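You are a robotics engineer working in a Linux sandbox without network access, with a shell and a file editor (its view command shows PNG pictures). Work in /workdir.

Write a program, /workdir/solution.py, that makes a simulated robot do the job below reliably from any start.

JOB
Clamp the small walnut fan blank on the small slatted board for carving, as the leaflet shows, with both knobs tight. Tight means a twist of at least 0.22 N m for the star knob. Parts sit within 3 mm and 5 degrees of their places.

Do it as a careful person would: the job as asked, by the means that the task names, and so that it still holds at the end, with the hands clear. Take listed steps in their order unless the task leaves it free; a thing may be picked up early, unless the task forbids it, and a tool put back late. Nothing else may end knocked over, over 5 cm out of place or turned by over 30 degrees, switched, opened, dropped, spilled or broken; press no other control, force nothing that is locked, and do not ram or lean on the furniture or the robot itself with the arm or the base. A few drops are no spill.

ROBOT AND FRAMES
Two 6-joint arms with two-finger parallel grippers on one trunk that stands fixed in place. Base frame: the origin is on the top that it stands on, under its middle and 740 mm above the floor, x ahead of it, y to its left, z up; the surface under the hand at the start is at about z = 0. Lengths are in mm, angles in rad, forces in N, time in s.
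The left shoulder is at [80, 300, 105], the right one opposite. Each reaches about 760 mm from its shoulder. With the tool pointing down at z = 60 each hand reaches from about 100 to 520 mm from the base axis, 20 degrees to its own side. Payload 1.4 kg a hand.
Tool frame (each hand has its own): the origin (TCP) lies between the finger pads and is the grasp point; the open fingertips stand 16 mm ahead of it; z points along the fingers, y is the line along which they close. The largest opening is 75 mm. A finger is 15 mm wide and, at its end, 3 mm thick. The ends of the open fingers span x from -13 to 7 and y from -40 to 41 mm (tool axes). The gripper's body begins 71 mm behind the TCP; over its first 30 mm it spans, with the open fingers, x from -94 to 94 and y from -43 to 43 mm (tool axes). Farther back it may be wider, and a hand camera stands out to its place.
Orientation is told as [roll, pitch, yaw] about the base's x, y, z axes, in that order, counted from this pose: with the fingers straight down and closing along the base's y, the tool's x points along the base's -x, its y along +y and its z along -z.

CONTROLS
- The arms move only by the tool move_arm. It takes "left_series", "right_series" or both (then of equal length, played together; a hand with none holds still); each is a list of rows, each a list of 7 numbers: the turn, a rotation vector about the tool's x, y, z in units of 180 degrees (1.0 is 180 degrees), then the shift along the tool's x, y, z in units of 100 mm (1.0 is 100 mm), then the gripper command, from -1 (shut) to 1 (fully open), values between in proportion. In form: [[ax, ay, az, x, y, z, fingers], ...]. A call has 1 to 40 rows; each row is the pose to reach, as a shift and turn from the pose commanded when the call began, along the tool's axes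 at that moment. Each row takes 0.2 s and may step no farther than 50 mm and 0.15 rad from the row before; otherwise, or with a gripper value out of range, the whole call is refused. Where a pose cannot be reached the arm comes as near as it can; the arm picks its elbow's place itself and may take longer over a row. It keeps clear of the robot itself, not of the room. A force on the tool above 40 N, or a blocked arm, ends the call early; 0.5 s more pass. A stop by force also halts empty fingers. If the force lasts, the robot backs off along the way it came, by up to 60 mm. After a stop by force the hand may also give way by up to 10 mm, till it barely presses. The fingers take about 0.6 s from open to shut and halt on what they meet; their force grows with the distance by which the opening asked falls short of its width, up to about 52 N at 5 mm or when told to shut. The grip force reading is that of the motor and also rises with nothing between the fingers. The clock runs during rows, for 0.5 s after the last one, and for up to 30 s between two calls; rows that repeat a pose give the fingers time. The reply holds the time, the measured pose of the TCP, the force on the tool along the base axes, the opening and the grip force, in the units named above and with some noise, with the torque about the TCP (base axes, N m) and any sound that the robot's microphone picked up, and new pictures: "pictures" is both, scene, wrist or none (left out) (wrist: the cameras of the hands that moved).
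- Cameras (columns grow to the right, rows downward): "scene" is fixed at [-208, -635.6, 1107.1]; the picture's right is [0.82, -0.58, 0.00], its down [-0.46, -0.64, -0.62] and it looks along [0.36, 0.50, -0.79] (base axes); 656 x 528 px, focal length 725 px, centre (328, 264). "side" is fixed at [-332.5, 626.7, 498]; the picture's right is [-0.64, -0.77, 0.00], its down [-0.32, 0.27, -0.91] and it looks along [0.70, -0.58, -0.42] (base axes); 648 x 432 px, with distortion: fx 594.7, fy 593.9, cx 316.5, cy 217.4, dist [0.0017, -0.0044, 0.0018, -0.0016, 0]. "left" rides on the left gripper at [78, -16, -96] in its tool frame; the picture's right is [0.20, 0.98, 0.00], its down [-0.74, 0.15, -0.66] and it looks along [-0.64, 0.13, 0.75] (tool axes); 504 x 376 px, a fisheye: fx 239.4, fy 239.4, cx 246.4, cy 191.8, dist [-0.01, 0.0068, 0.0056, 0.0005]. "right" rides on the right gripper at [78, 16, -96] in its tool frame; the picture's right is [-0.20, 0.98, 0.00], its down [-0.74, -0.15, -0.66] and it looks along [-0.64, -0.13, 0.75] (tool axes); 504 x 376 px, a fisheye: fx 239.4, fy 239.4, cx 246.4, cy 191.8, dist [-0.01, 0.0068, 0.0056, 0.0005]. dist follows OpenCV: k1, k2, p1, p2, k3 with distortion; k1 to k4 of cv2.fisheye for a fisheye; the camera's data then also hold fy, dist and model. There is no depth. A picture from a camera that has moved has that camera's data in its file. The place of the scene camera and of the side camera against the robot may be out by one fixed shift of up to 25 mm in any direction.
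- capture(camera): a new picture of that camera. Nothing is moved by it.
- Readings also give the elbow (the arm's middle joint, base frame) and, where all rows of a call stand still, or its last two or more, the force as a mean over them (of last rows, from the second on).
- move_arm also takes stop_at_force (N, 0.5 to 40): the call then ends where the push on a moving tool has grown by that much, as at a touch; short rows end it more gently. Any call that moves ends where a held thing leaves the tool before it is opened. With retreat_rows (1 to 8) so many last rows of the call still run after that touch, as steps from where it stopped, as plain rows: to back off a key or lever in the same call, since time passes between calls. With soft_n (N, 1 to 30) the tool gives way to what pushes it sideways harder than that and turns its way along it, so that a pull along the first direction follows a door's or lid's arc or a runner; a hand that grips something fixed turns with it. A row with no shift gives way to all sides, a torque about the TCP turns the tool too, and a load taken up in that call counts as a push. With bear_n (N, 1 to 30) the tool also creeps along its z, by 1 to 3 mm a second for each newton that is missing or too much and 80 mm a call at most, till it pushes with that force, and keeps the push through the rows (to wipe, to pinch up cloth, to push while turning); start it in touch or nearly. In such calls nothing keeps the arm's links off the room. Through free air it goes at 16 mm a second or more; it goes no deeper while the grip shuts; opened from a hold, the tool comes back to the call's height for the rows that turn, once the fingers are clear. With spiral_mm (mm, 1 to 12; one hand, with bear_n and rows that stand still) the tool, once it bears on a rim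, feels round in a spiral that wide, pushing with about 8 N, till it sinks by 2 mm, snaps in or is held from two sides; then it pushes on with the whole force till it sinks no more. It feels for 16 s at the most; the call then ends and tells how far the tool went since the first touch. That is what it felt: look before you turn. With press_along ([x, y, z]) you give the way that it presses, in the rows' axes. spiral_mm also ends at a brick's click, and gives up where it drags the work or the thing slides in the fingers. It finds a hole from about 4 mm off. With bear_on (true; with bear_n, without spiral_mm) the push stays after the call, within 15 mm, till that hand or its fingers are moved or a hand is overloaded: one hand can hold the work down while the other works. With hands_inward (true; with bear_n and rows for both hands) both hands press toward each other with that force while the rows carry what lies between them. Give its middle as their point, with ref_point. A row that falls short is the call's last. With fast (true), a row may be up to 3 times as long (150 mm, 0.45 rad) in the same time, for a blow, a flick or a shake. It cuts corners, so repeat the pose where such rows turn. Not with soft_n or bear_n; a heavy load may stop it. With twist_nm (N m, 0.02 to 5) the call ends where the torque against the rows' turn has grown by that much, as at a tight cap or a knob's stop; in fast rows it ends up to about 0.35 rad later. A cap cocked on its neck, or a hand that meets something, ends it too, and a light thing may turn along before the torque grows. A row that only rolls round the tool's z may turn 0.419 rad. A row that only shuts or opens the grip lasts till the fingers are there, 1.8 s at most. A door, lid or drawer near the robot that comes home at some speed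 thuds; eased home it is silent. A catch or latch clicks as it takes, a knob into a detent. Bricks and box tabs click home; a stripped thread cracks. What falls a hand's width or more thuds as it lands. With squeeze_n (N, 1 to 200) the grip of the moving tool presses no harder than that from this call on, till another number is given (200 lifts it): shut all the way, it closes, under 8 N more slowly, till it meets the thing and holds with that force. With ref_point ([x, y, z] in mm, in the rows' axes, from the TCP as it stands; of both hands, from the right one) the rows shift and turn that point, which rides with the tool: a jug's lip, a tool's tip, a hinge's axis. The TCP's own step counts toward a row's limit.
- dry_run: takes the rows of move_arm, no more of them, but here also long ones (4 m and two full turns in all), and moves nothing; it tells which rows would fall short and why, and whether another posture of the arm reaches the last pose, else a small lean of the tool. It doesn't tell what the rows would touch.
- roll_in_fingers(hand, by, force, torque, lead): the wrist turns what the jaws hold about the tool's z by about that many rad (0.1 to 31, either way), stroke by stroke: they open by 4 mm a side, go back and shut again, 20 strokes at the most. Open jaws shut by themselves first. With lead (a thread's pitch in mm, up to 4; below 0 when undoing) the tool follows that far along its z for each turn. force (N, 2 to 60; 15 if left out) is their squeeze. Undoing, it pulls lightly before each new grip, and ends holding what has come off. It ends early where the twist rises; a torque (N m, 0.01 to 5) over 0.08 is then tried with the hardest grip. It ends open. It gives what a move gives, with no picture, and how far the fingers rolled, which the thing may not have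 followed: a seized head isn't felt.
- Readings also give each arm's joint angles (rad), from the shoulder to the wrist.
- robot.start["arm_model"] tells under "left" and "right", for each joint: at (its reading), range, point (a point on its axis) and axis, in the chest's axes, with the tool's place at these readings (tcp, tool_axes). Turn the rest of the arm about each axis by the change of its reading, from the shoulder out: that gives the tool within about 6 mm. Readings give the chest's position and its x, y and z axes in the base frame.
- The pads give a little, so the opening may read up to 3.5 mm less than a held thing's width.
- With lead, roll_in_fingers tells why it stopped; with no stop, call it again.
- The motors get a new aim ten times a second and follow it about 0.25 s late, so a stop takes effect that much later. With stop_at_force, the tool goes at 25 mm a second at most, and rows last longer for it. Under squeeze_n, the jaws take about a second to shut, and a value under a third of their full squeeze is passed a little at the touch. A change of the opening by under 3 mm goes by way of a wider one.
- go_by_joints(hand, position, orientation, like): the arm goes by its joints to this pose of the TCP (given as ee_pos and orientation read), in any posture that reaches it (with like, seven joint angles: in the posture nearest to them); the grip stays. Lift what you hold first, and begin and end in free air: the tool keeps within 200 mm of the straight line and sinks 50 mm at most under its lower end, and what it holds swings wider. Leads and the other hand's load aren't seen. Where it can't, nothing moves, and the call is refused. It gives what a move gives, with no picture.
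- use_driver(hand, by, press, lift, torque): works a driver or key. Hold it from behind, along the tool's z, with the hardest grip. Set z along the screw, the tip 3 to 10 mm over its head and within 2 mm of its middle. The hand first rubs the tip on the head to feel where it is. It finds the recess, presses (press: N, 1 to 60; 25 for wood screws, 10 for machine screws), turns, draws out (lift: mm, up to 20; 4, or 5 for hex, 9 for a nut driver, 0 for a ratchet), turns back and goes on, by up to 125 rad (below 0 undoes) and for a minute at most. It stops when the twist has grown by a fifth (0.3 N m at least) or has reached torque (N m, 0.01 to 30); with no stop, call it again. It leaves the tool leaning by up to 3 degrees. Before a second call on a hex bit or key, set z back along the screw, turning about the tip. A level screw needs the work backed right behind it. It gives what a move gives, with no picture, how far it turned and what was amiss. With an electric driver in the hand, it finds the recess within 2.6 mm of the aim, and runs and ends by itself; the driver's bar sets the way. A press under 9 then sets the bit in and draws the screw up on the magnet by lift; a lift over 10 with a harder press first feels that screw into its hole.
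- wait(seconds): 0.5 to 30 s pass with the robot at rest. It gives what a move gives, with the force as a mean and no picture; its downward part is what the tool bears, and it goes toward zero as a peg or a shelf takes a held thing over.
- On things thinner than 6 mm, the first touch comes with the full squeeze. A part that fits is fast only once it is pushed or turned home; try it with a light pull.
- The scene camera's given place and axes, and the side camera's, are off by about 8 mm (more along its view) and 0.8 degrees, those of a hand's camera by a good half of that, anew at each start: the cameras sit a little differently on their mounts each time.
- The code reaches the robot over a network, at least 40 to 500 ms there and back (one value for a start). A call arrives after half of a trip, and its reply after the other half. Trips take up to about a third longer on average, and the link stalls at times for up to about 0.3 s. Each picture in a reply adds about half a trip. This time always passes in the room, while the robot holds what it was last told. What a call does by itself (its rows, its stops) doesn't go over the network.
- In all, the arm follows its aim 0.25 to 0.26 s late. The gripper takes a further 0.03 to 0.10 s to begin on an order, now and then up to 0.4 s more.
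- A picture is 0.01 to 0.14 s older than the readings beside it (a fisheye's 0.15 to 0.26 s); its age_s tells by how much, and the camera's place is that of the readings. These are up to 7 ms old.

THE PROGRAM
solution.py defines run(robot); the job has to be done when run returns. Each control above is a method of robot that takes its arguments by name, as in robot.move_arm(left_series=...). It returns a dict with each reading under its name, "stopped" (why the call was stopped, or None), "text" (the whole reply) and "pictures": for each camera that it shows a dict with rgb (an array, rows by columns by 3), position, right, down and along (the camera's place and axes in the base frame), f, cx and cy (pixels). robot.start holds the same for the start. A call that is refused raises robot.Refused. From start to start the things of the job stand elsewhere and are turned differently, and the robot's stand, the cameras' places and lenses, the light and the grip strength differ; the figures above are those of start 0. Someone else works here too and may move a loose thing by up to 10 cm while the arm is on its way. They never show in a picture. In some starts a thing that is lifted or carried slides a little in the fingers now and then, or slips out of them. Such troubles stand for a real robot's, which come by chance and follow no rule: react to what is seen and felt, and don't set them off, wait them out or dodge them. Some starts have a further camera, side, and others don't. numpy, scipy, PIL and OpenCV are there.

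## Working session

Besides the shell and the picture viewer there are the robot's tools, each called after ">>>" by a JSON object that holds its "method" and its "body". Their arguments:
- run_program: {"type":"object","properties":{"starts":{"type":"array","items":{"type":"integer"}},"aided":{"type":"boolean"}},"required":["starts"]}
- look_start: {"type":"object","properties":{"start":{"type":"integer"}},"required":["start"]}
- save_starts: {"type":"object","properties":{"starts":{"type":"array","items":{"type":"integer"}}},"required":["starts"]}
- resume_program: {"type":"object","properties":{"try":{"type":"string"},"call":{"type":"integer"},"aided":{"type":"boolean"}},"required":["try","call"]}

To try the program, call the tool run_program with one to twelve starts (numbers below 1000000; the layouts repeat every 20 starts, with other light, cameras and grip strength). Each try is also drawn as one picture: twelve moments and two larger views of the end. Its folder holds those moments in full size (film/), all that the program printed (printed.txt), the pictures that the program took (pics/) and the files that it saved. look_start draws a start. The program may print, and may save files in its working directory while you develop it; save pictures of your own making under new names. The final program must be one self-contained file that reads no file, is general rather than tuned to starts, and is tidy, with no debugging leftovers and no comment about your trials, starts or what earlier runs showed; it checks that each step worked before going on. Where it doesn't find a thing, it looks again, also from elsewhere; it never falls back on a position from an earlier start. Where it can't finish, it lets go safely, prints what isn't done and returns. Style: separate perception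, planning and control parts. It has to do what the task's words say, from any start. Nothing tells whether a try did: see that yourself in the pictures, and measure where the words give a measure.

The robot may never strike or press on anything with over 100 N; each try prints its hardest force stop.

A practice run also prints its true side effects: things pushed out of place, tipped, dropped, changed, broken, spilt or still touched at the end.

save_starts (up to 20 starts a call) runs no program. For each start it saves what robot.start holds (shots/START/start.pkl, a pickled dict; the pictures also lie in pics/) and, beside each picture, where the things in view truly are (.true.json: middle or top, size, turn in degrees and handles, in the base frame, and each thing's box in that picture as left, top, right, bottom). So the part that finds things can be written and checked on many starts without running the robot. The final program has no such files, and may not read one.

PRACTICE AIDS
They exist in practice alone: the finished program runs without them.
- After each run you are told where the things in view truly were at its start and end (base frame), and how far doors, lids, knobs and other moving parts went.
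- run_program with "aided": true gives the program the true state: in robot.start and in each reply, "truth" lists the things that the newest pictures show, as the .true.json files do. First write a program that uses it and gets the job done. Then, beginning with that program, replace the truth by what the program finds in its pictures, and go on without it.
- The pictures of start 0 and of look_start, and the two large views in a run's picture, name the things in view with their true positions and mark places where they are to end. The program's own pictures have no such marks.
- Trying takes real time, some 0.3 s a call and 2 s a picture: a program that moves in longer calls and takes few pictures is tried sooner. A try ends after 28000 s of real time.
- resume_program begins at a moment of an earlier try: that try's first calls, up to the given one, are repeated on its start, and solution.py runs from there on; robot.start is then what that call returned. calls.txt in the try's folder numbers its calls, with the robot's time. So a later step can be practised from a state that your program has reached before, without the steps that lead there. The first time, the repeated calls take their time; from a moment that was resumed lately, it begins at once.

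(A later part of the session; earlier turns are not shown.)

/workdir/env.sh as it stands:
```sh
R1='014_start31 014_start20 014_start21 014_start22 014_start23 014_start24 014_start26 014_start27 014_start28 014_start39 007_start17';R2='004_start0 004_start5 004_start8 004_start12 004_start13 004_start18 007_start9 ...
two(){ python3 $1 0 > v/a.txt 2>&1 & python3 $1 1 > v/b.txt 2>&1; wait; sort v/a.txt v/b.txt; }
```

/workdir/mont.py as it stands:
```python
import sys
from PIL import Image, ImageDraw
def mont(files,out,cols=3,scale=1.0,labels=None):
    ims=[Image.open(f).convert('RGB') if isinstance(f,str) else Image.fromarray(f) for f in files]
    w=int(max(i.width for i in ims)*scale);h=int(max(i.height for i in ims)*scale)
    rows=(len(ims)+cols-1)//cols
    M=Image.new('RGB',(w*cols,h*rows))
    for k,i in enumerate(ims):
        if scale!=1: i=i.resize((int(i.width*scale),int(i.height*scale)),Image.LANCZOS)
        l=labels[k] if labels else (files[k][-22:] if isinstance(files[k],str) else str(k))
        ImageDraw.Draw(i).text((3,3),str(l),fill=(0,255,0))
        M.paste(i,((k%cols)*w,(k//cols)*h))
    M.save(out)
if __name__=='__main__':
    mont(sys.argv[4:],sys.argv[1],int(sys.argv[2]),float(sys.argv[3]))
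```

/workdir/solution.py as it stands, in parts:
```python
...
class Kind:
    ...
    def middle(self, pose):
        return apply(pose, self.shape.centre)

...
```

```bash
cd /workdir && . ./env.sh; mkdir -p v; P=runs/033_start543/pics; python3 mont.py v/f543.png 4 0.75 $P/401_right.png $P/404_right.png $P/415_right.png $P/420_left.png $P/423_left.png $P/426_left.png $P/431_left.png $P/434_left.png $P/437_left.png $P/441_left.png $P/448_left.png $P/451_left.png
P=runs/033_start545/pics; python3 mont.py v/f545.png 4 0.75 $P/570_right.png $P/576_right.png $P/584_right.png $P/587_right.png $P/590_right.png $P/593_right.png $P/597_right.png $P/602_right.png $P/607_right.png $P/617_left.png $P/636_left.png $P/642_left.png $P/651_left.png $P/654_left.png $P/659_left.png $P/662_left.png; sed -n 2137,2400p solution.py
```

```text
class Handling:
    """One arm at work on one part. held is the part's pose in the tool's frame while it is gripped."""

    def __init__(self, shop, hand, part, grasp):
        self.shop, self.arm, self.part, self.kind, self.grasp = shop, shop.use(hand), part, part.kind, grasp
        self.held = self.gripped = self.origin = None
        self.suspicion = 1.0

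    @property
    def gripping(self):
        return self.held is not None and -5 < self.arm.opening - self.grasp.width < 3

    def tool_for(self, pose, height=0.0):
        return shifted(pose @ inv(self.held), EZ * height)

    def height_over(self, pose):
        return (self.arm.tool @ self.held - pose)[2, 3]

    def check_grip(self):
        self.part.pose = self.arm.tool @ self.held
        if not self.gripping:
            raise Mishap(f"the {self.kind.name} is not between the fingers as it should be")

    def sight(self, pose, views, spread):
        """The part's pose as the hand sees it from close by."""
        refine = partial(refine_part, self.kind, pose, views, self.shop.things(self.part), spread)
        close, farther = refine(), refine((10, 7, 5, 3, 2, 2))
        fit = farther if farther.quality > close.quality + 0.2 else close
        if fit.quality < (0.36 if self.kind is DOG else 0.48) and not self.part.failed_picks:
            raise Mishap(f"the {self.kind.name} is not where it was")
        self.part.pose = fit.pose
        return fit.pose

    def grip(self, pose, opening):
        shop, arm = self.shop, self.arm
        shop.travel(arm, arm.model.joints(hovering(self.kind, pose, pose @ self.grasp.tool)), shop.terrain(), opening)
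        above = shop.look(arm)
        if self.part.place is not None:
            shop.anchor(arm, above)
        pose = self.sight(pose, [above], (4, 4, 0.7, 0.01, 0.01, 0.1))
        for height in (22, 7, 0, 0, 0):
            too_high = arm.steer(shifted(pose @ self.grasp.tool, EZ * height))[2]
            if height == 0 and too_high < 2.5:
                break
        if too_high > 5:
            raise Mishap(f"the fingers met something beside the {self.kind.name}")
        beside = shop.look(arm)
        pose = self.sight(pose, [above, beside], (2, 2, 1, 0.02, 0.02, 0.05))
        # The closing pads centre the part and square it up; the rest of its offset stays.
        offset = pose_step(inv(beside.tool) @ pose @ self.grasp.tool) * [1, 0, 1, 0, 1, 0]
        self.held = self.gripped = step_pose(offset) @ inv(self.grasp.tool)
        arm.set_opening(0)
        self.check_grip()

    def pick(self, pose, opening):
        try:
            self.grip(pose, opening)
            self.origin = self.part.pose
            self.arm.move_to(self.tool_for(self.origin, HOVER), 10)
            self.check_grip()
        except Mishap:
            self.part.failed_picks += (pose @ self.grasp.tool,)
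            raise
        self.part.failed_picks = ()

    def carry(self, pose):
        goal = self.arm.model.joints(self.tool_for(pose, HOVER))
        self.shop.travel(self.arm, goal, self.shop.terrain(self.part), load=apply(self.held, self.kind.shape.edges[::3, :3]))

    def review(self, over_board, hanging=True):
        """Looks how the part sits in the fingers."""
        view = self.shop.look(self.arm)
        self.check_grip()
        if over_board:
            self.shop.anchor(self.arm, view)
        fit, slid = find_in_hand(self.kind, view, self.gripped, self.suspicion * hanging)
        if fit.quality > 0.3:
            self.held = inv(view.tool) @ fit.pose
            self.gripped = self.held if slid else self.gripped

    def release(self):
        """Opens the fingers and draws the hand straight up."""
        arm = self.arm
        self.part.pose, self.held = arm.tool @ self.held, None
        arm.set_opening(opening_for(self.grasp.width, RELEASE_GAP))
        arm.rise(HOVER)

    def set_down(self, pose):
        self.carry(pose)
        self.review(False)
        for height in (14, 6, -1):
            self.arm.steer(self.tool_for(pose, height), 6)
        self.check_grip()
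        self.release()

    def close_in(self, goal):
        """Brings the part to just above the point where it meets the board's fittings."""
        arm, entry = self.arm, self.kind.entry
        for _ in range(3):
            arm.move_to(self.tool_for(goal, entry + 14))
            arm.steer(self.tool_for(goal, entry + 8))
            if np.linalg.norm(arm.steer(self.tool_for(goal, entry + 2.5))[:2]) < 0.9:
                break

    def line_up(self, goal):
        self.arm.steer(self.tool_for(goal, self.kind.entry + 14))
        self.review(True)
        self.close_in(goal)

    def slip_on(self, goal):
        """Lowers the part with a light push, and tells whether it is down.

        Where it comes to rest on a rim, it is lifted and tried a little to the side.
        """
        arm, entry = self.arm, self.kind.entry
        self.line_up(goal)
        closing = unit(arm.tool[:3, 1] * [1, 1, 0])
        for along, across in PROBES:
            target = shifted(goal, along * np.cross(closing, EZ) + across * closing)
            if along or across:
                self.close_in(target)
            arm.move_to(self.tool_for(target, entry - 13), 3)
            if np.linalg.norm((arm.tool @ self.held - goal)[:2, 3]) > 10:
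                break
            if self.height_over(goal) < entry - 3:
                arm.move_to(self.tool_for(target, -8), 4)
            self.check_grip()
            if self.height_over(goal) < entry - 7:
                return True
        return False

    def slip_in_fan(self, goal):
        """Takes the blank past the dogs' tops on the fence's side, then down along the dogs, and centres it.

        If an end catches on the fence, the blank is rocked along the dogs until that end comes off.
        """
        arm = self.arm
        self.line_up(goal @ flat_pose(0, -2, 0))
        for forth, height in ((-2, 15), (4, 14), (3, 4), (1, -7)):
            arm.move_to(self.tool_for(goal @ flat_pose(0, forth, 0, height)), 3)
        for aside, turn, height in ((0, 0, 8), (0, 0.05, 6), (0, -0.05, 6), (5, 0, 6), (-5, 0, 6), (0, 0, -7)):
            if self.height_over(goal) > (4 if height < 0 else 8):
                arm.move_to(self.tool_for(goal @ flat_pose(aside, 4, turn, height)), 3)
        self.check_grip()
        if self.height_over(goal) > 4:
            return False
        for _ in range(3):
            arm.ease()
            self.review(True, hanging=False)
            if abs(apply(inv(goal) @ arm.tool @ self.held, FAN.shape.centre)[0]) < 1.2:
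                break
            self.centre_fan(goal)
        return self.height_over(goal) < 4

    def centre_fan(self, goal):
        """Lifts and lowers the blank in its pocket, which lets the sticking joints find their aim."""
        for height in (7, 1.5, 7, -3):
            self.arm.steer(self.tool_for(goal, height), 4)

    def turn_about(self, axis, tool, start, end):
        """Swings a tool pose, given in the frame `axis`, about that frame's z."""
        turns = np.linspace(start, end, int(abs(end - start) / 0.135) + 2)[1:]
        self.arm.play([self.arm.aim_for(axis @ flat_pose(0, 0, turn) @ tool) for turn in turns])

    def start_thread(self, goal, span):
        """Turns the knob on to the stud's end, and tells by a light pull whether the thread has taken."""
        self.line_up(goal)
        pressed = shifted(goal, EZ * (self.kind.entry - 5))
        self.arm.move_to(self.tool_for(pressed), 3)
        self.turn_about(pressed, inv(self.held), 0, -span)
        turned = goal @ flat_pose(0, 0, -span)
        height = self.height_over(goal)
        self.arm.move_to(self.tool_for(turned, height + 6), 3)
        self.check_grip()
        if self.height_over(goal) < height + 2.5:
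            self.arm.move_to(self.tool_for(turned, height), 3)
            return True
        return False

    def fit(self, goal):
        """Takes the part to its place on the board and lets it go there."""
        attempt = self.slip_in_fan if self.kind is FAN else self.slip_on
        if self.kind is KNOB:
            last, first = widest_stroke(self.arm.model, self.shop.terrain(self.part), goal, self.grasp.tool)
            goal, attempt = goal @ flat_pose(0, 0, first), partial(self.start_thread, span=first - last)
        place = inv(self.shop.board) @ goal
        for self.suspicion in (1.0, 1.5, 2.5):
            self.carry(self.shop.board @ place)
            self.review(True)
            if attempt(self.shop.board @ place):
                self.arm.ease()
                return self.release()
            self.arm.rise(HOVER - self.height_over(goal))
        raise Mishap(f"the {self.kind.name} does not go into its place")

    def straighten(self, goal):
        """Sets right a gripped part that lies askew in its place, without taking it out, and lets it go."""
        self.turn_about(shifted(goal, 3 * EZ), inv(self.held), yaw_of(inv(goal) @ self.part.pose), 0)
        if self.kind is FAN:
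            self.centre_fan(goal)
        self.arm.move_to(self.tool_for(goal, -4), 4)
        self.check_grip()
        self.arm.ease()
        self.release()

    def wind(self, seat, start, end):
        """Turns the gripped knob in short steps until it is tight, or else to the stroke's end; returns its turn."""
        turn, twist = start, 0.0
        while turn > end + 0.01 and not self.part.tight:
            step = min(np.radians(8 if twist > SNUG_TWIST else 24), turn - end)
            self.turn_about(shifted(seat, -1.5 * EZ), self.grasp.tool, turn, turn - step)
            turn, twist = turn - step, self.arm.twist
            if twist > TIGHT_TWIST:
                self.arm.rest()
                self.part.tight = self.arm.twist > TIGHT_TWIST - 0.05
        return turn

    def tighten(self, seat, stroke):
        """Screws a started knob down, stroke by stroke, until it takes the twist."""
        arm, first = self.arm, stroke.last + stroke.span
        heading = yaw_of(inv(seat) @ self.part.pose)
        start = first - (first - heading) % LOBE
        self.grip(self.part.pose @ flat_pose(0, 0, start - heading), STROKE_OPENING)
        arm.lead, to_go = np.zeros(6), 2 * np.pi * (FREE_THREAD / THREAD_PITCH + 1.5)
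        while True:
            to_go -= start - self.wind(seat, start, stroke.last)
            if self.part.tight or to_go < 0:
                break
            arm.set_opening(STROKE_OPENING)
            self.turn_about(seat, self.grasp.tool, stroke.last, start := first)
            arm.set_opening(0)
            self.check_grip()
        self.release()
        self.part.pose[:3, 3] = (self.shop.board @ KNOB.places[self.part.place])[:3, 3]
        if not self.part.tight:
            raise Mishap("the star knob turns without getting tight")

    def back_out(self):
        """Ends the work after a mishap, with the hand empty and clear of things."""
        if self.gripping and self.origin is not None:
            origin, self.origin = self.origin, None
            try:
                self.arm.rise(min(HOVER, STUD_TOP + 10 - self.lowest_point()))
                self.set_down(origin)
            except Mishap:
                self.lower_until_touch()
        if self.held is not None:
            self.release()
        self.arm.rise_clear(self.shop.terrain())

    def lowest_point(self):
        return apply(self.arm.tool @ self.held, self.kind.shape.vertices)[:, 2].min()

    def lower_until_touch(self):
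        if self.gripping:
            pose = self.arm.tool @ self.held
            gap = self.shop.terrain(self.part).headroom(pose[None], self.kind.shape.edges[:, :3], (0,))[0, 0]
            self.arm.glide(shifted(self.arm.aim, -EZ * max(gap, 0)), 6, may_stop=True)


# =============================================================================
# The job: its steps in the leaflet's order
# =============================================================================
```

View /workdir/v/f543.png

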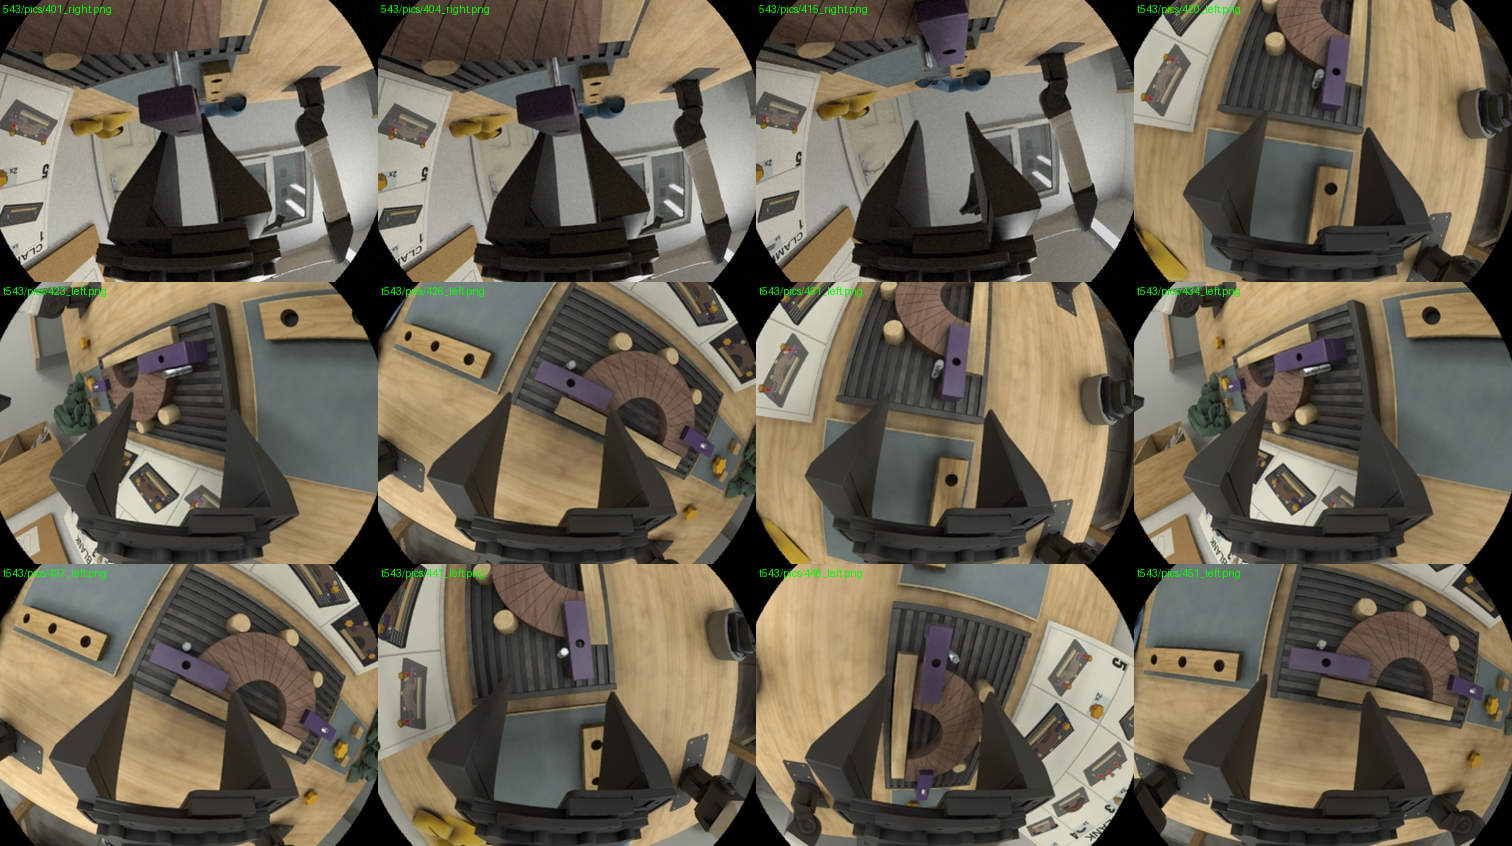

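View /workdir/v/f545.png

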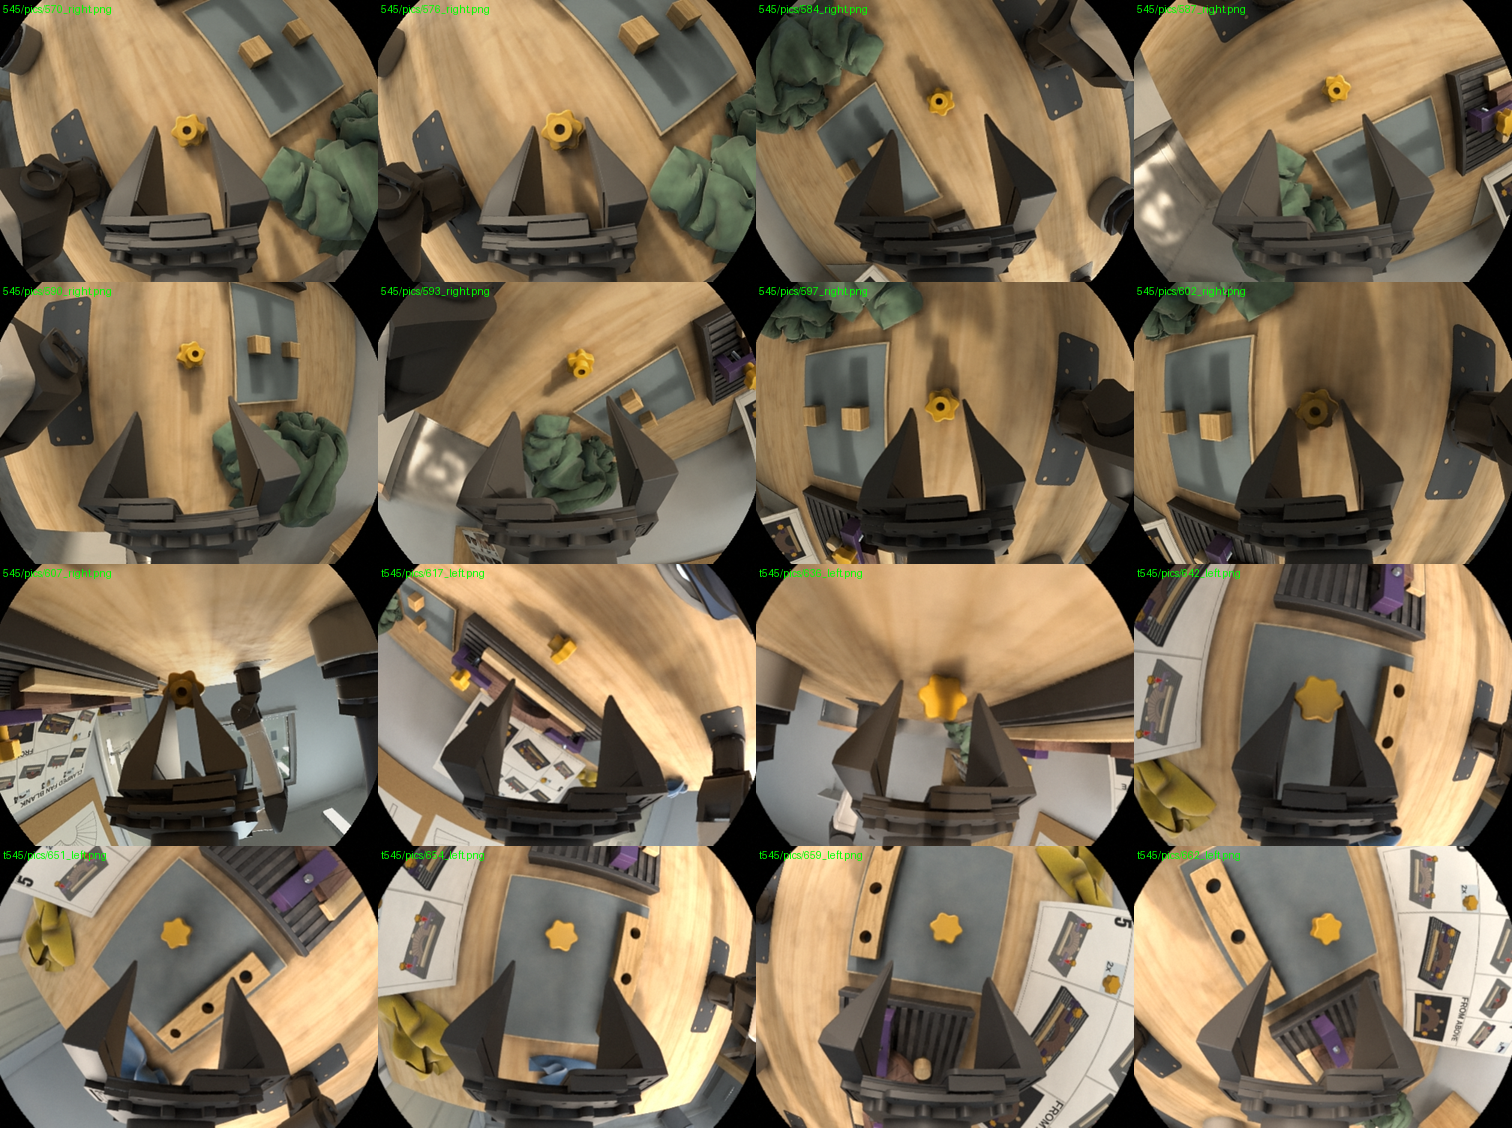

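```bash
cd /workdir && . ./env.sh; P=runs/033_start540/pics; Q=runs/033_start547/pics; python3 mont.py v/f540.png 5 0.6 $P/268_right.png $P/273_right.png $P/278_right.png $P/282_right.png $P/293_right.png $P/562_right.png $P/565_right.png $P/569_right.png $P/572_right.png $P/577_right.png $P/583_right.png $P/588_right.png $P/593_right.png $P/602_right.png $P/606_right.png $Q/100_right.png $Q/105_right.png $Q/111_left.png $Q/114_left.png $Q/128_right.png; ls runs/033_start540/film; sed -n 2400,2580p solution.py
```

```text
00_0s.png
01_35s.png
02_80s.png
03_153s.png
04_215s.png
05_299s.png
06_373s.png
07_530s.png
08_738s.png
09_915s.png
10_1070s.png
11_1200s.png

STEPS = (DOG, FAN, CLAMP, KNOB)
MOST_MISHAPS, MOST_ROUNDS, MOST_NUDGES = 12, 60, 3


class Job:
    def __init__(self, robot):
        self.shop = Workshop(robot)
        self.handling, self.unsure = None, []

    def open_places(self, kind):
        return [k for k in range(len(kind.places))
                if not any(part.kind is kind and part.place == k for part in self.shop.parts)]

    def place_of(self, part):
        return self.shop.board @ part.kind.places[part.place]

    def askew(self, share):
        """The fitted parts that are out by more than a share of the tolerance."""
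        return [part for part in self.shop.parts
                if part.place is not None and skew(part.kind, part.pose, self.place_of(part)) > share]

    def sits(self, part, place, views):
        """Tells whether the views show a part down in a numbered place, and if so notes it there."""
        shop, kind = self.shop, part.kind
        pose = find_engaged(kind, part.pose, shop.board @ kind.places[place], part.rise, views, shop.things(part))
        if pose is not None:
            part.pose, part.place = pose, place
        return pose is not None

    def confirm(self, part, arm):
        """Checks the part that the hand has just let go of on the board, and all that the knobs are to hold down."""
        view = self.shop.look(arm)
        self.shop.anchor(arm, view)
        if not self.sits(part, part.place, [view]) and not self.sits(part, part.place, self.shop.board_views(part.centre)):
            part.place, part.tight = None, False
            raise Mishap(f"the {part.kind.name} does not sit in its place")
        self.unsure = []
        if part.kind is not KNOB and not self.open_places(CLAMP):
            self.inspect()

    def place_under(self, part):
        """The number of the open place over which a part was last seen; None if there is none."""
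        kind = part.kind
        return next((k for k in self.open_places(kind) if part.pose is not None
                     and np.linalg.norm((kind.middle(self.shop.board @ kind.places[k]) - part.centre)[:2]) < 25), None)

    def locate(self, part):
        """Finds a part whose pose is in doubt; it may turn out to be in a place of its kind."""
        shop, kind = self.shop, part.kind
        place = self.place_under(part) if part.place is None else part.place
        if place is not None and self.sits(part, place, shop.board_views(kind.middle(shop.board @ kind.places[place]))):
            return
        part.place, part.tight = None, False
        shop.search(part)
        for found, k in itertools.product(shop.parts, self.open_places(kind)):
            if (found.kind is kind and found.pose is not None
                    and engaged(kind, found.pose, shop.board @ kind.places[k], found.rise)):
                found.place = k

    def clearing_for(self, part):
        """A loose part that hems this one in, and the transfer that takes it away; None if there is none."""
        shop = self.shop
        gaps = {other: other.kind.shape.distance(apply(inv(other.pose), part.centre)) for other in shop.parts
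                if other is not part and other.place is None and other.pose is not None}
        for other in sorted((other for other in gaps if gaps[other] < FINGER_ROOM), key=gaps.get):
            if transfer := plan_clearing(shop.calibration.arms, shop.terrain(other), other.kind, other.pose, part.centre):
                return other, transfer
        return None

    def move_part(self, kind):
        """Fits one part of a kind, or else sets a part down elsewhere so that one can be fitted later."""
        shop, places = self.shop, self.open_places(kind)
        loose = [part for part in shop.parts if part.kind is kind and part.place is None]
        if all(part.pose is None for part in loose):
            return self.locate(loose[0])
        goals = [shop.board @ kind.places[k] for k in places]
        part, transfer = plan_transfer({
            part: TransferPlanner(shop.calibration.arms, shop.terrain(part), kind, part.pose, goals, part.failed_picks)
            for part in loose if part.pose is not None})
        if np.isinf(transfer.cost) or transfer.cramped >= (1 if part.failed_picks else 2):
            part, transfer = self.clearing_for(part) or (part, transfer)
        self.unsure = [part]
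        if np.isinf(transfer.cost):
            raise Mishap(f"no way to get hold of the {kind.name}")
        self.handling = Handling(shop, transfer.hand, part, transfer.grasp)
        self.handling.pick(transfer.start, transfer.opening)
        if transfer.goal is None:
            self.handling.set_down(transfer.end)
            return
        self.handling.fit(transfer.end)
        part.place = places[transfer.goal]
        self.confirm(part, self.handling.arm)

    def straighten(self, part):
        shop, goals = self.shop, [self.place_of(part)]
        transfer = TransferPlanner(shop.calibration.arms, shop.terrain(part), part.kind, part.pose, goals).first_transfer()
        self.unsure, part.nudges = [part], part.nudges + 1
        if np.isinf(transfer.cost):
            raise Mishap(f"no way to straighten the {part.kind.name}")
        self.handling = Handling(shop, transfer.hand, part, transfer.grasp)
        self.handling.grip(transfer.start, transfer.opening)
        self.handling.straighten(self.place_of(part))
        self.confirm(part, self.handling.arm)

    def tighten(self, knob):
        shop = self.shop
        seat = shifted(self.place_of(knob), EZ * FREE_THREAD / 2)
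        stroke = plan_stroke(shop.calibration.arms, shop.terrain(knob), seat)
        self.unsure = [knob]
        if stroke.span == 0:
            raise Mishap("no room to turn the star knob")
        self.handling = Handling(shop, stroke.hand, knob, stroke.grasp)
        self.handling.tighten(seat, stroke)
        self.confirm(knob, self.handling.arm)

    def inspect(self):
        """Looks over all that has been fitted."""
        shop = self.shop
        views = shop.board_views(apply(shop.board, EZ * BOARD_TOP), (240, 280, 340))
        for part in shop.parts:
            if part.place is not None and not self.sits(part, part.place, views):
                self.locate(part)

    def undone(self):
        parts = self.shop.parts
        return ([f"{part.kind.name} not fitted" for part in parts if part.place is None]
                + ["star knob not tight" for part in parts if part.kind is KNOB and not part.tight])

    def free_hand(self):
        handling, self.handling = self.handling, None
        if handling:
            handling.back_out()

    def advance(self):
        """Does the next thing that needs doing, and tells whether the job is finished."""
        shop = self.shop
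        self.free_hand()
        started = [part for part in shop.parts if part.kind is KNOB and part.place is not None and not part.tight]
        crooked = [part for part in self.askew(0.65) if part.nudges < MOST_NUDGES]
        kind = next((kind for kind in STEPS if self.open_places(kind)), None)
        if not shop.surveyed:
            shop.survey()
            self.unsure = [part for part in shop.parts if part.pose is None]
        elif self.unsure:
            self.locate(self.unsure.pop())
        elif crooked and not any(part.tight for part in shop.parts):
            self.straighten(crooked[0])
        elif started and kind in (KNOB, None):
            self.tighten(started[0])
        elif kind:
            self.move_part(kind)
        else:
            self.inspect()
            return not self.undone()
        return False

    def work(self):
        mishaps = 0
        for _ in range(MOST_ROUNDS):
            try:
                if mishaps == MOST_MISHAPS or self.advance():
                    break
            except Mishap as mishap:
                mishaps += 1
                print(f"Setback: {mishap}")

    def withdraw(self):
        for action in (self.free_hand, *(partial(self.shop.park, arm) for arm in self.shop.arms.values())):
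            try:
                action()
            except Mishap as mishap:
                print(f"Setback while withdrawing: {mishap}")


def run(robot):
    job = Job(robot)
    job.work()
    job.withdraw()
    undone = job.undone() + [f"{part.kind.name} not straight" for part in job.askew(1.0)]
    print(f"Not done: {'; '.join(undone)}." if undone else "The blank is clamped and both knobs are tight.")
```

View /workdir/v/f540.png

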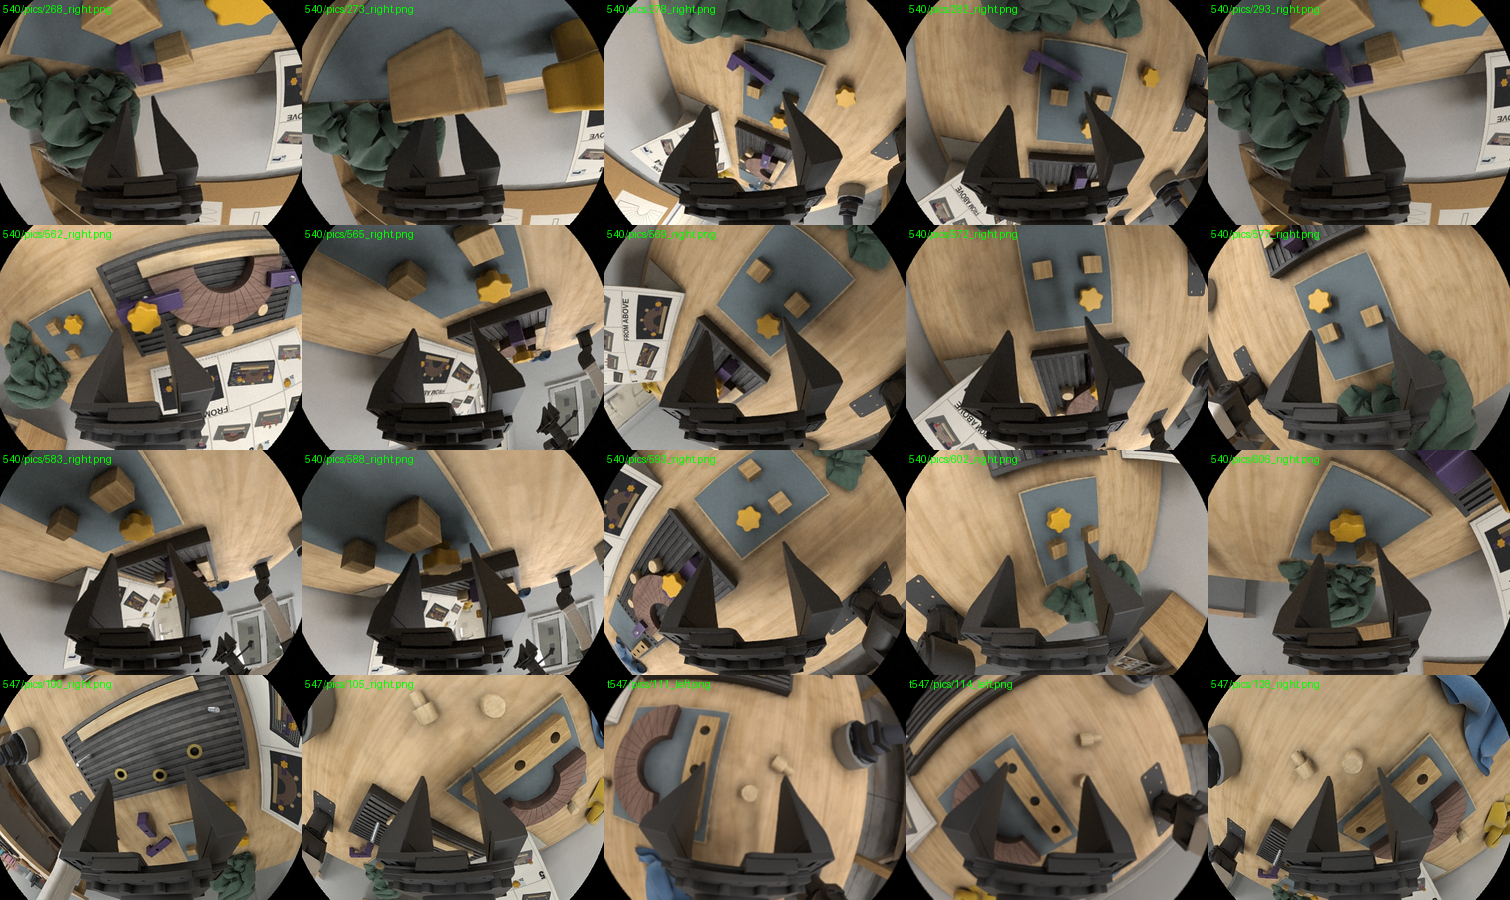

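```bash
cd /workdir && . ./env.sh; Q=runs/033_start547/pics; python3 mont.py v/f547.png 4 0.7 $Q/000_side.png $Q/022_left.png $Q/026_left.png $Q/062_left.png $Q/066_left.png $Q/070_left.png $Q/074_left.png $Q/077_left.png $Q/084_right.png $Q/091_right.png $Q/096_right.png $Q/105_right.png; grep -nE "TIGHT_TWIST|SNUG_TWIST|def twist" -A0 solution.py; grep -n "def twist" -A6 solution.py
python3 - <<'E'
import numpy as np, importlib.util
sp=importlib.util.spec_from_file_location('s','/workdir/solution.py'); s=importlib.util.module_from_spec(sp); import sys; sys.modules['s']=s; sp.loader.exec_module(s)
R={540:((350,30,-90),(346,32,-90),[(385,-40),(409,30),(385,100)],[(329,138,-91),(328,-77,90)],[(327,-82),(328,143)]),
541:((350,180,-90),(347,179,-91),[(409,180),(385,250),(385,110)],[(327,287,-91),(326,72,90)],[(328,293),(327,67)]),
543:((351,-69,-91),(348,-69,-91),[(386,0),(385,-139),(410,-70)],[(329,39,-91),(327,-176,90)],[(329,44),(327,-182)]),
544:((351,-70,-90),(348,-69,-89),[(385,0),(386,-140),(410,-70)],[(329,-177,88),(328,38,-90)],[(328,43),(328,-183)]),
545:((350,31,-90),(346,31,-90),[(384,-39),(384,100),(409,31)],[(328,-77,90),(328,138,-90)],[(327,144),(327,-82)]),
546:((300,-7,3),(300,-11,3),[(229,24),(367,31),(297,52)],[(194,-35,3),(409,-25,-176)],[(188,-36),(414,-24)]),
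547:((311,-162,177),(312,-158,178),[(308,-220),(379,-199),(240,-193)],[(419,-143,176),(205,-135,-3)],[(199,-134),(425,-144)]),
548:((348,27,-89),(344,27,-89),[(384,-42),(406,28),(380,97)],[(322,133,-89),(328,-81,91)],[(322,139),(328,-87)])}
for k in (s.FAN,s.DOG,s.CLAMP,s.KNOB): print(k.name,[np.round(k.middle(p),1) for p in k.places])
for n,(b,f,d,c,kn) in R.items():
    a=np.radians(b[2]); M=np.array([[np.cos(a),np.sin(a)],[-np.sin(a),np.cos(a)]])
    L=lambda p: tuple(float(x) for x in np.round(M@(np.array(p[:2])-b[:2]),1))
    print(n,'fan',L(f),f[2]-b[2],'dogs',[L(p) for p in d],'clamps',[(L(p),(p[2]-b[2]+90)%180-90) for p in c],'knobs',[L(p) for p in kn])
E
```

```text
1786:    def twist(self):
--
2132:SNUG_TWIST, TIGHT_TWIST = 0.2, 0.5
--
2346:            step = min(np.radians(8 if twist > SNUG_TWIST else 24), turn - end)
--
2349:            if twist > TIGHT_TWIST:
--
2351:                self.part.tight = self.arm.twist > TIGHT_TWIST - 0.05
1786:    def twist(self):
1787-        """The torque that resists a clockwise turn about the upright."""
1788-        return self.reply[f"{self.hand}_moment"][2]
1789-
1790-    def call(self, control, **arguments):
1791-        """Calls one of the robot's controls, notes the readings and returns why it was stopped, if it was."""
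1792-        try:
fan blank [array([ 0. , -4.5, 37.8])]
bench dog [array([ 0. , 58.4, 28. ]), array([-69.5,  34.5,  28. ]), array([69.5, 34.5, 28. ])]
clamp [array([-108.2,  -23.1,   43.8]), array([108.2, -23.1,  43.8])]
star knob [array([-113.2,  -23.1,   73.8]), array([113.2, -23.1,  73.8])]
540 fan (-2.0, -4.0) 0 dogs [(70.0, 35.0), (0.0, 59.0), (-70.0, 35.0)] clamps [((-108.0, -21.0), -1), ((107.0, -22.0), 0)] knobs [(112.0, -23.0), (-113.0, -22.0)]
541 fan (1.0, -3.0) -1 dogs [(0.0, 59.0), (-70.0, 35.0), (70.0, 35.0)] clamps [((-107.0, -23.0), -1), ((108.0, -24.0), 0)] knobs [(-113.0, -22.0), (113.0, -23.0)]
543 fan (0.1, -3.0) 0 dogs [(-69.6, 33.8), (69.4, 35.2), (-0.0, 59.0)] clamps [((-107.6, -23.9), 0), ((107.4, -22.1), 1)] knobs [(-112.6, -24.0), (113.4, -22.0)]
544 fan (-1.0, -3.0) 1 dogs [(-70.0, 34.0), (70.0, 35.0), (0.0, 59.0)] clamps [((107.0, -22.0), -2), ((-108.0, -23.0), 0)] knobs [(-113.0, -23.0), (113.0, -23.0)]
545 fan (-0.0, -4.0) 0 dogs [(70.0, 34.0), (-69.0, 34.0), (0.0, 59.0)] clamps [((108.0, -22.0), 0), ((-107.0, -22.0), 0)] knobs [(-113.0, -23.0), (113.0, -23.0)]
546 fan (-0.2, -4.0) 0 dogs [(-69.3, 34.7), (68.9, 34.4), (0.1, 59.1)] clamps [((-107.3, -22.4), 0), ((107.9, -23.7), 1)] knobs [(-113.4, -23.1), (113.0, -22.9)]
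547 fan (-0.8, -4.0) 1 dogs [(-0.0, 58.1), (-69.8, 33.4), (69.3, 34.7)] clamps [((-106.9, -24.6), -1), ((107.3, -21.4), 0)] knobs [(113.3, -22.1), (-112.9, -23.9)]
548 fan (-0.1, -4.0) 0 dogs [(69.6, 34.8), (0.0, 58.0), (-69.4, 33.2)] clamps [((-106.4, -24.1), 0), ((107.6, -21.9), 0)] knobs [(-112.4, -24.0), (113.6, -22.0)]
```

View /workdir/v/f547.png

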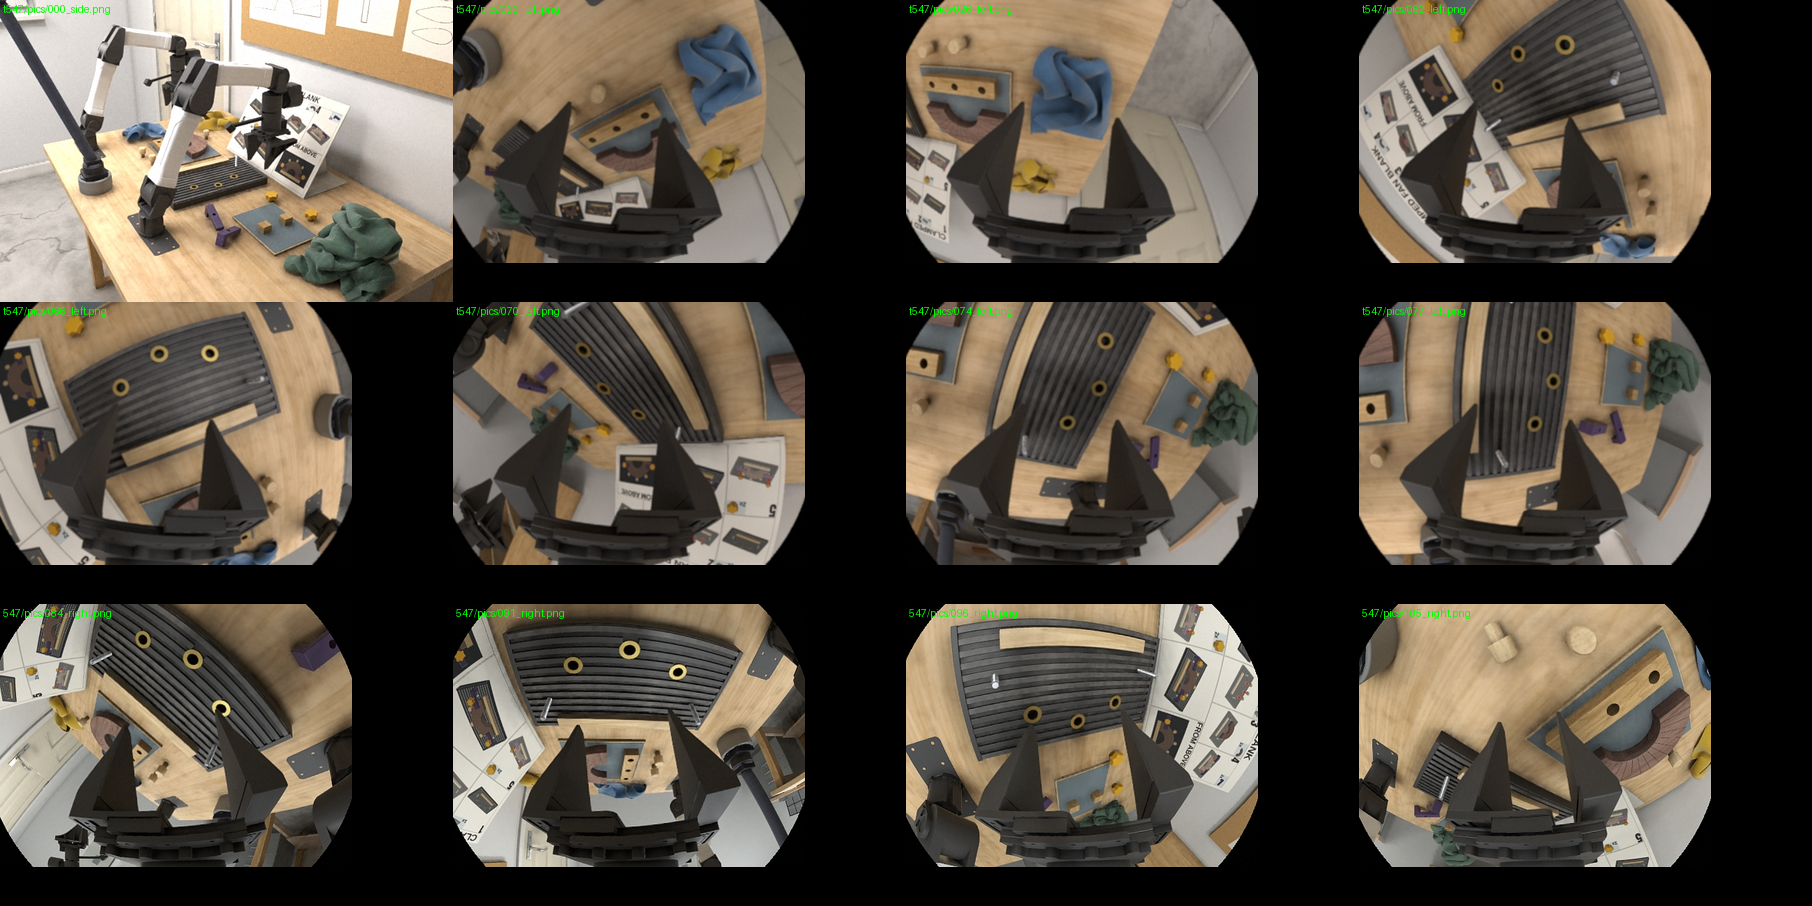

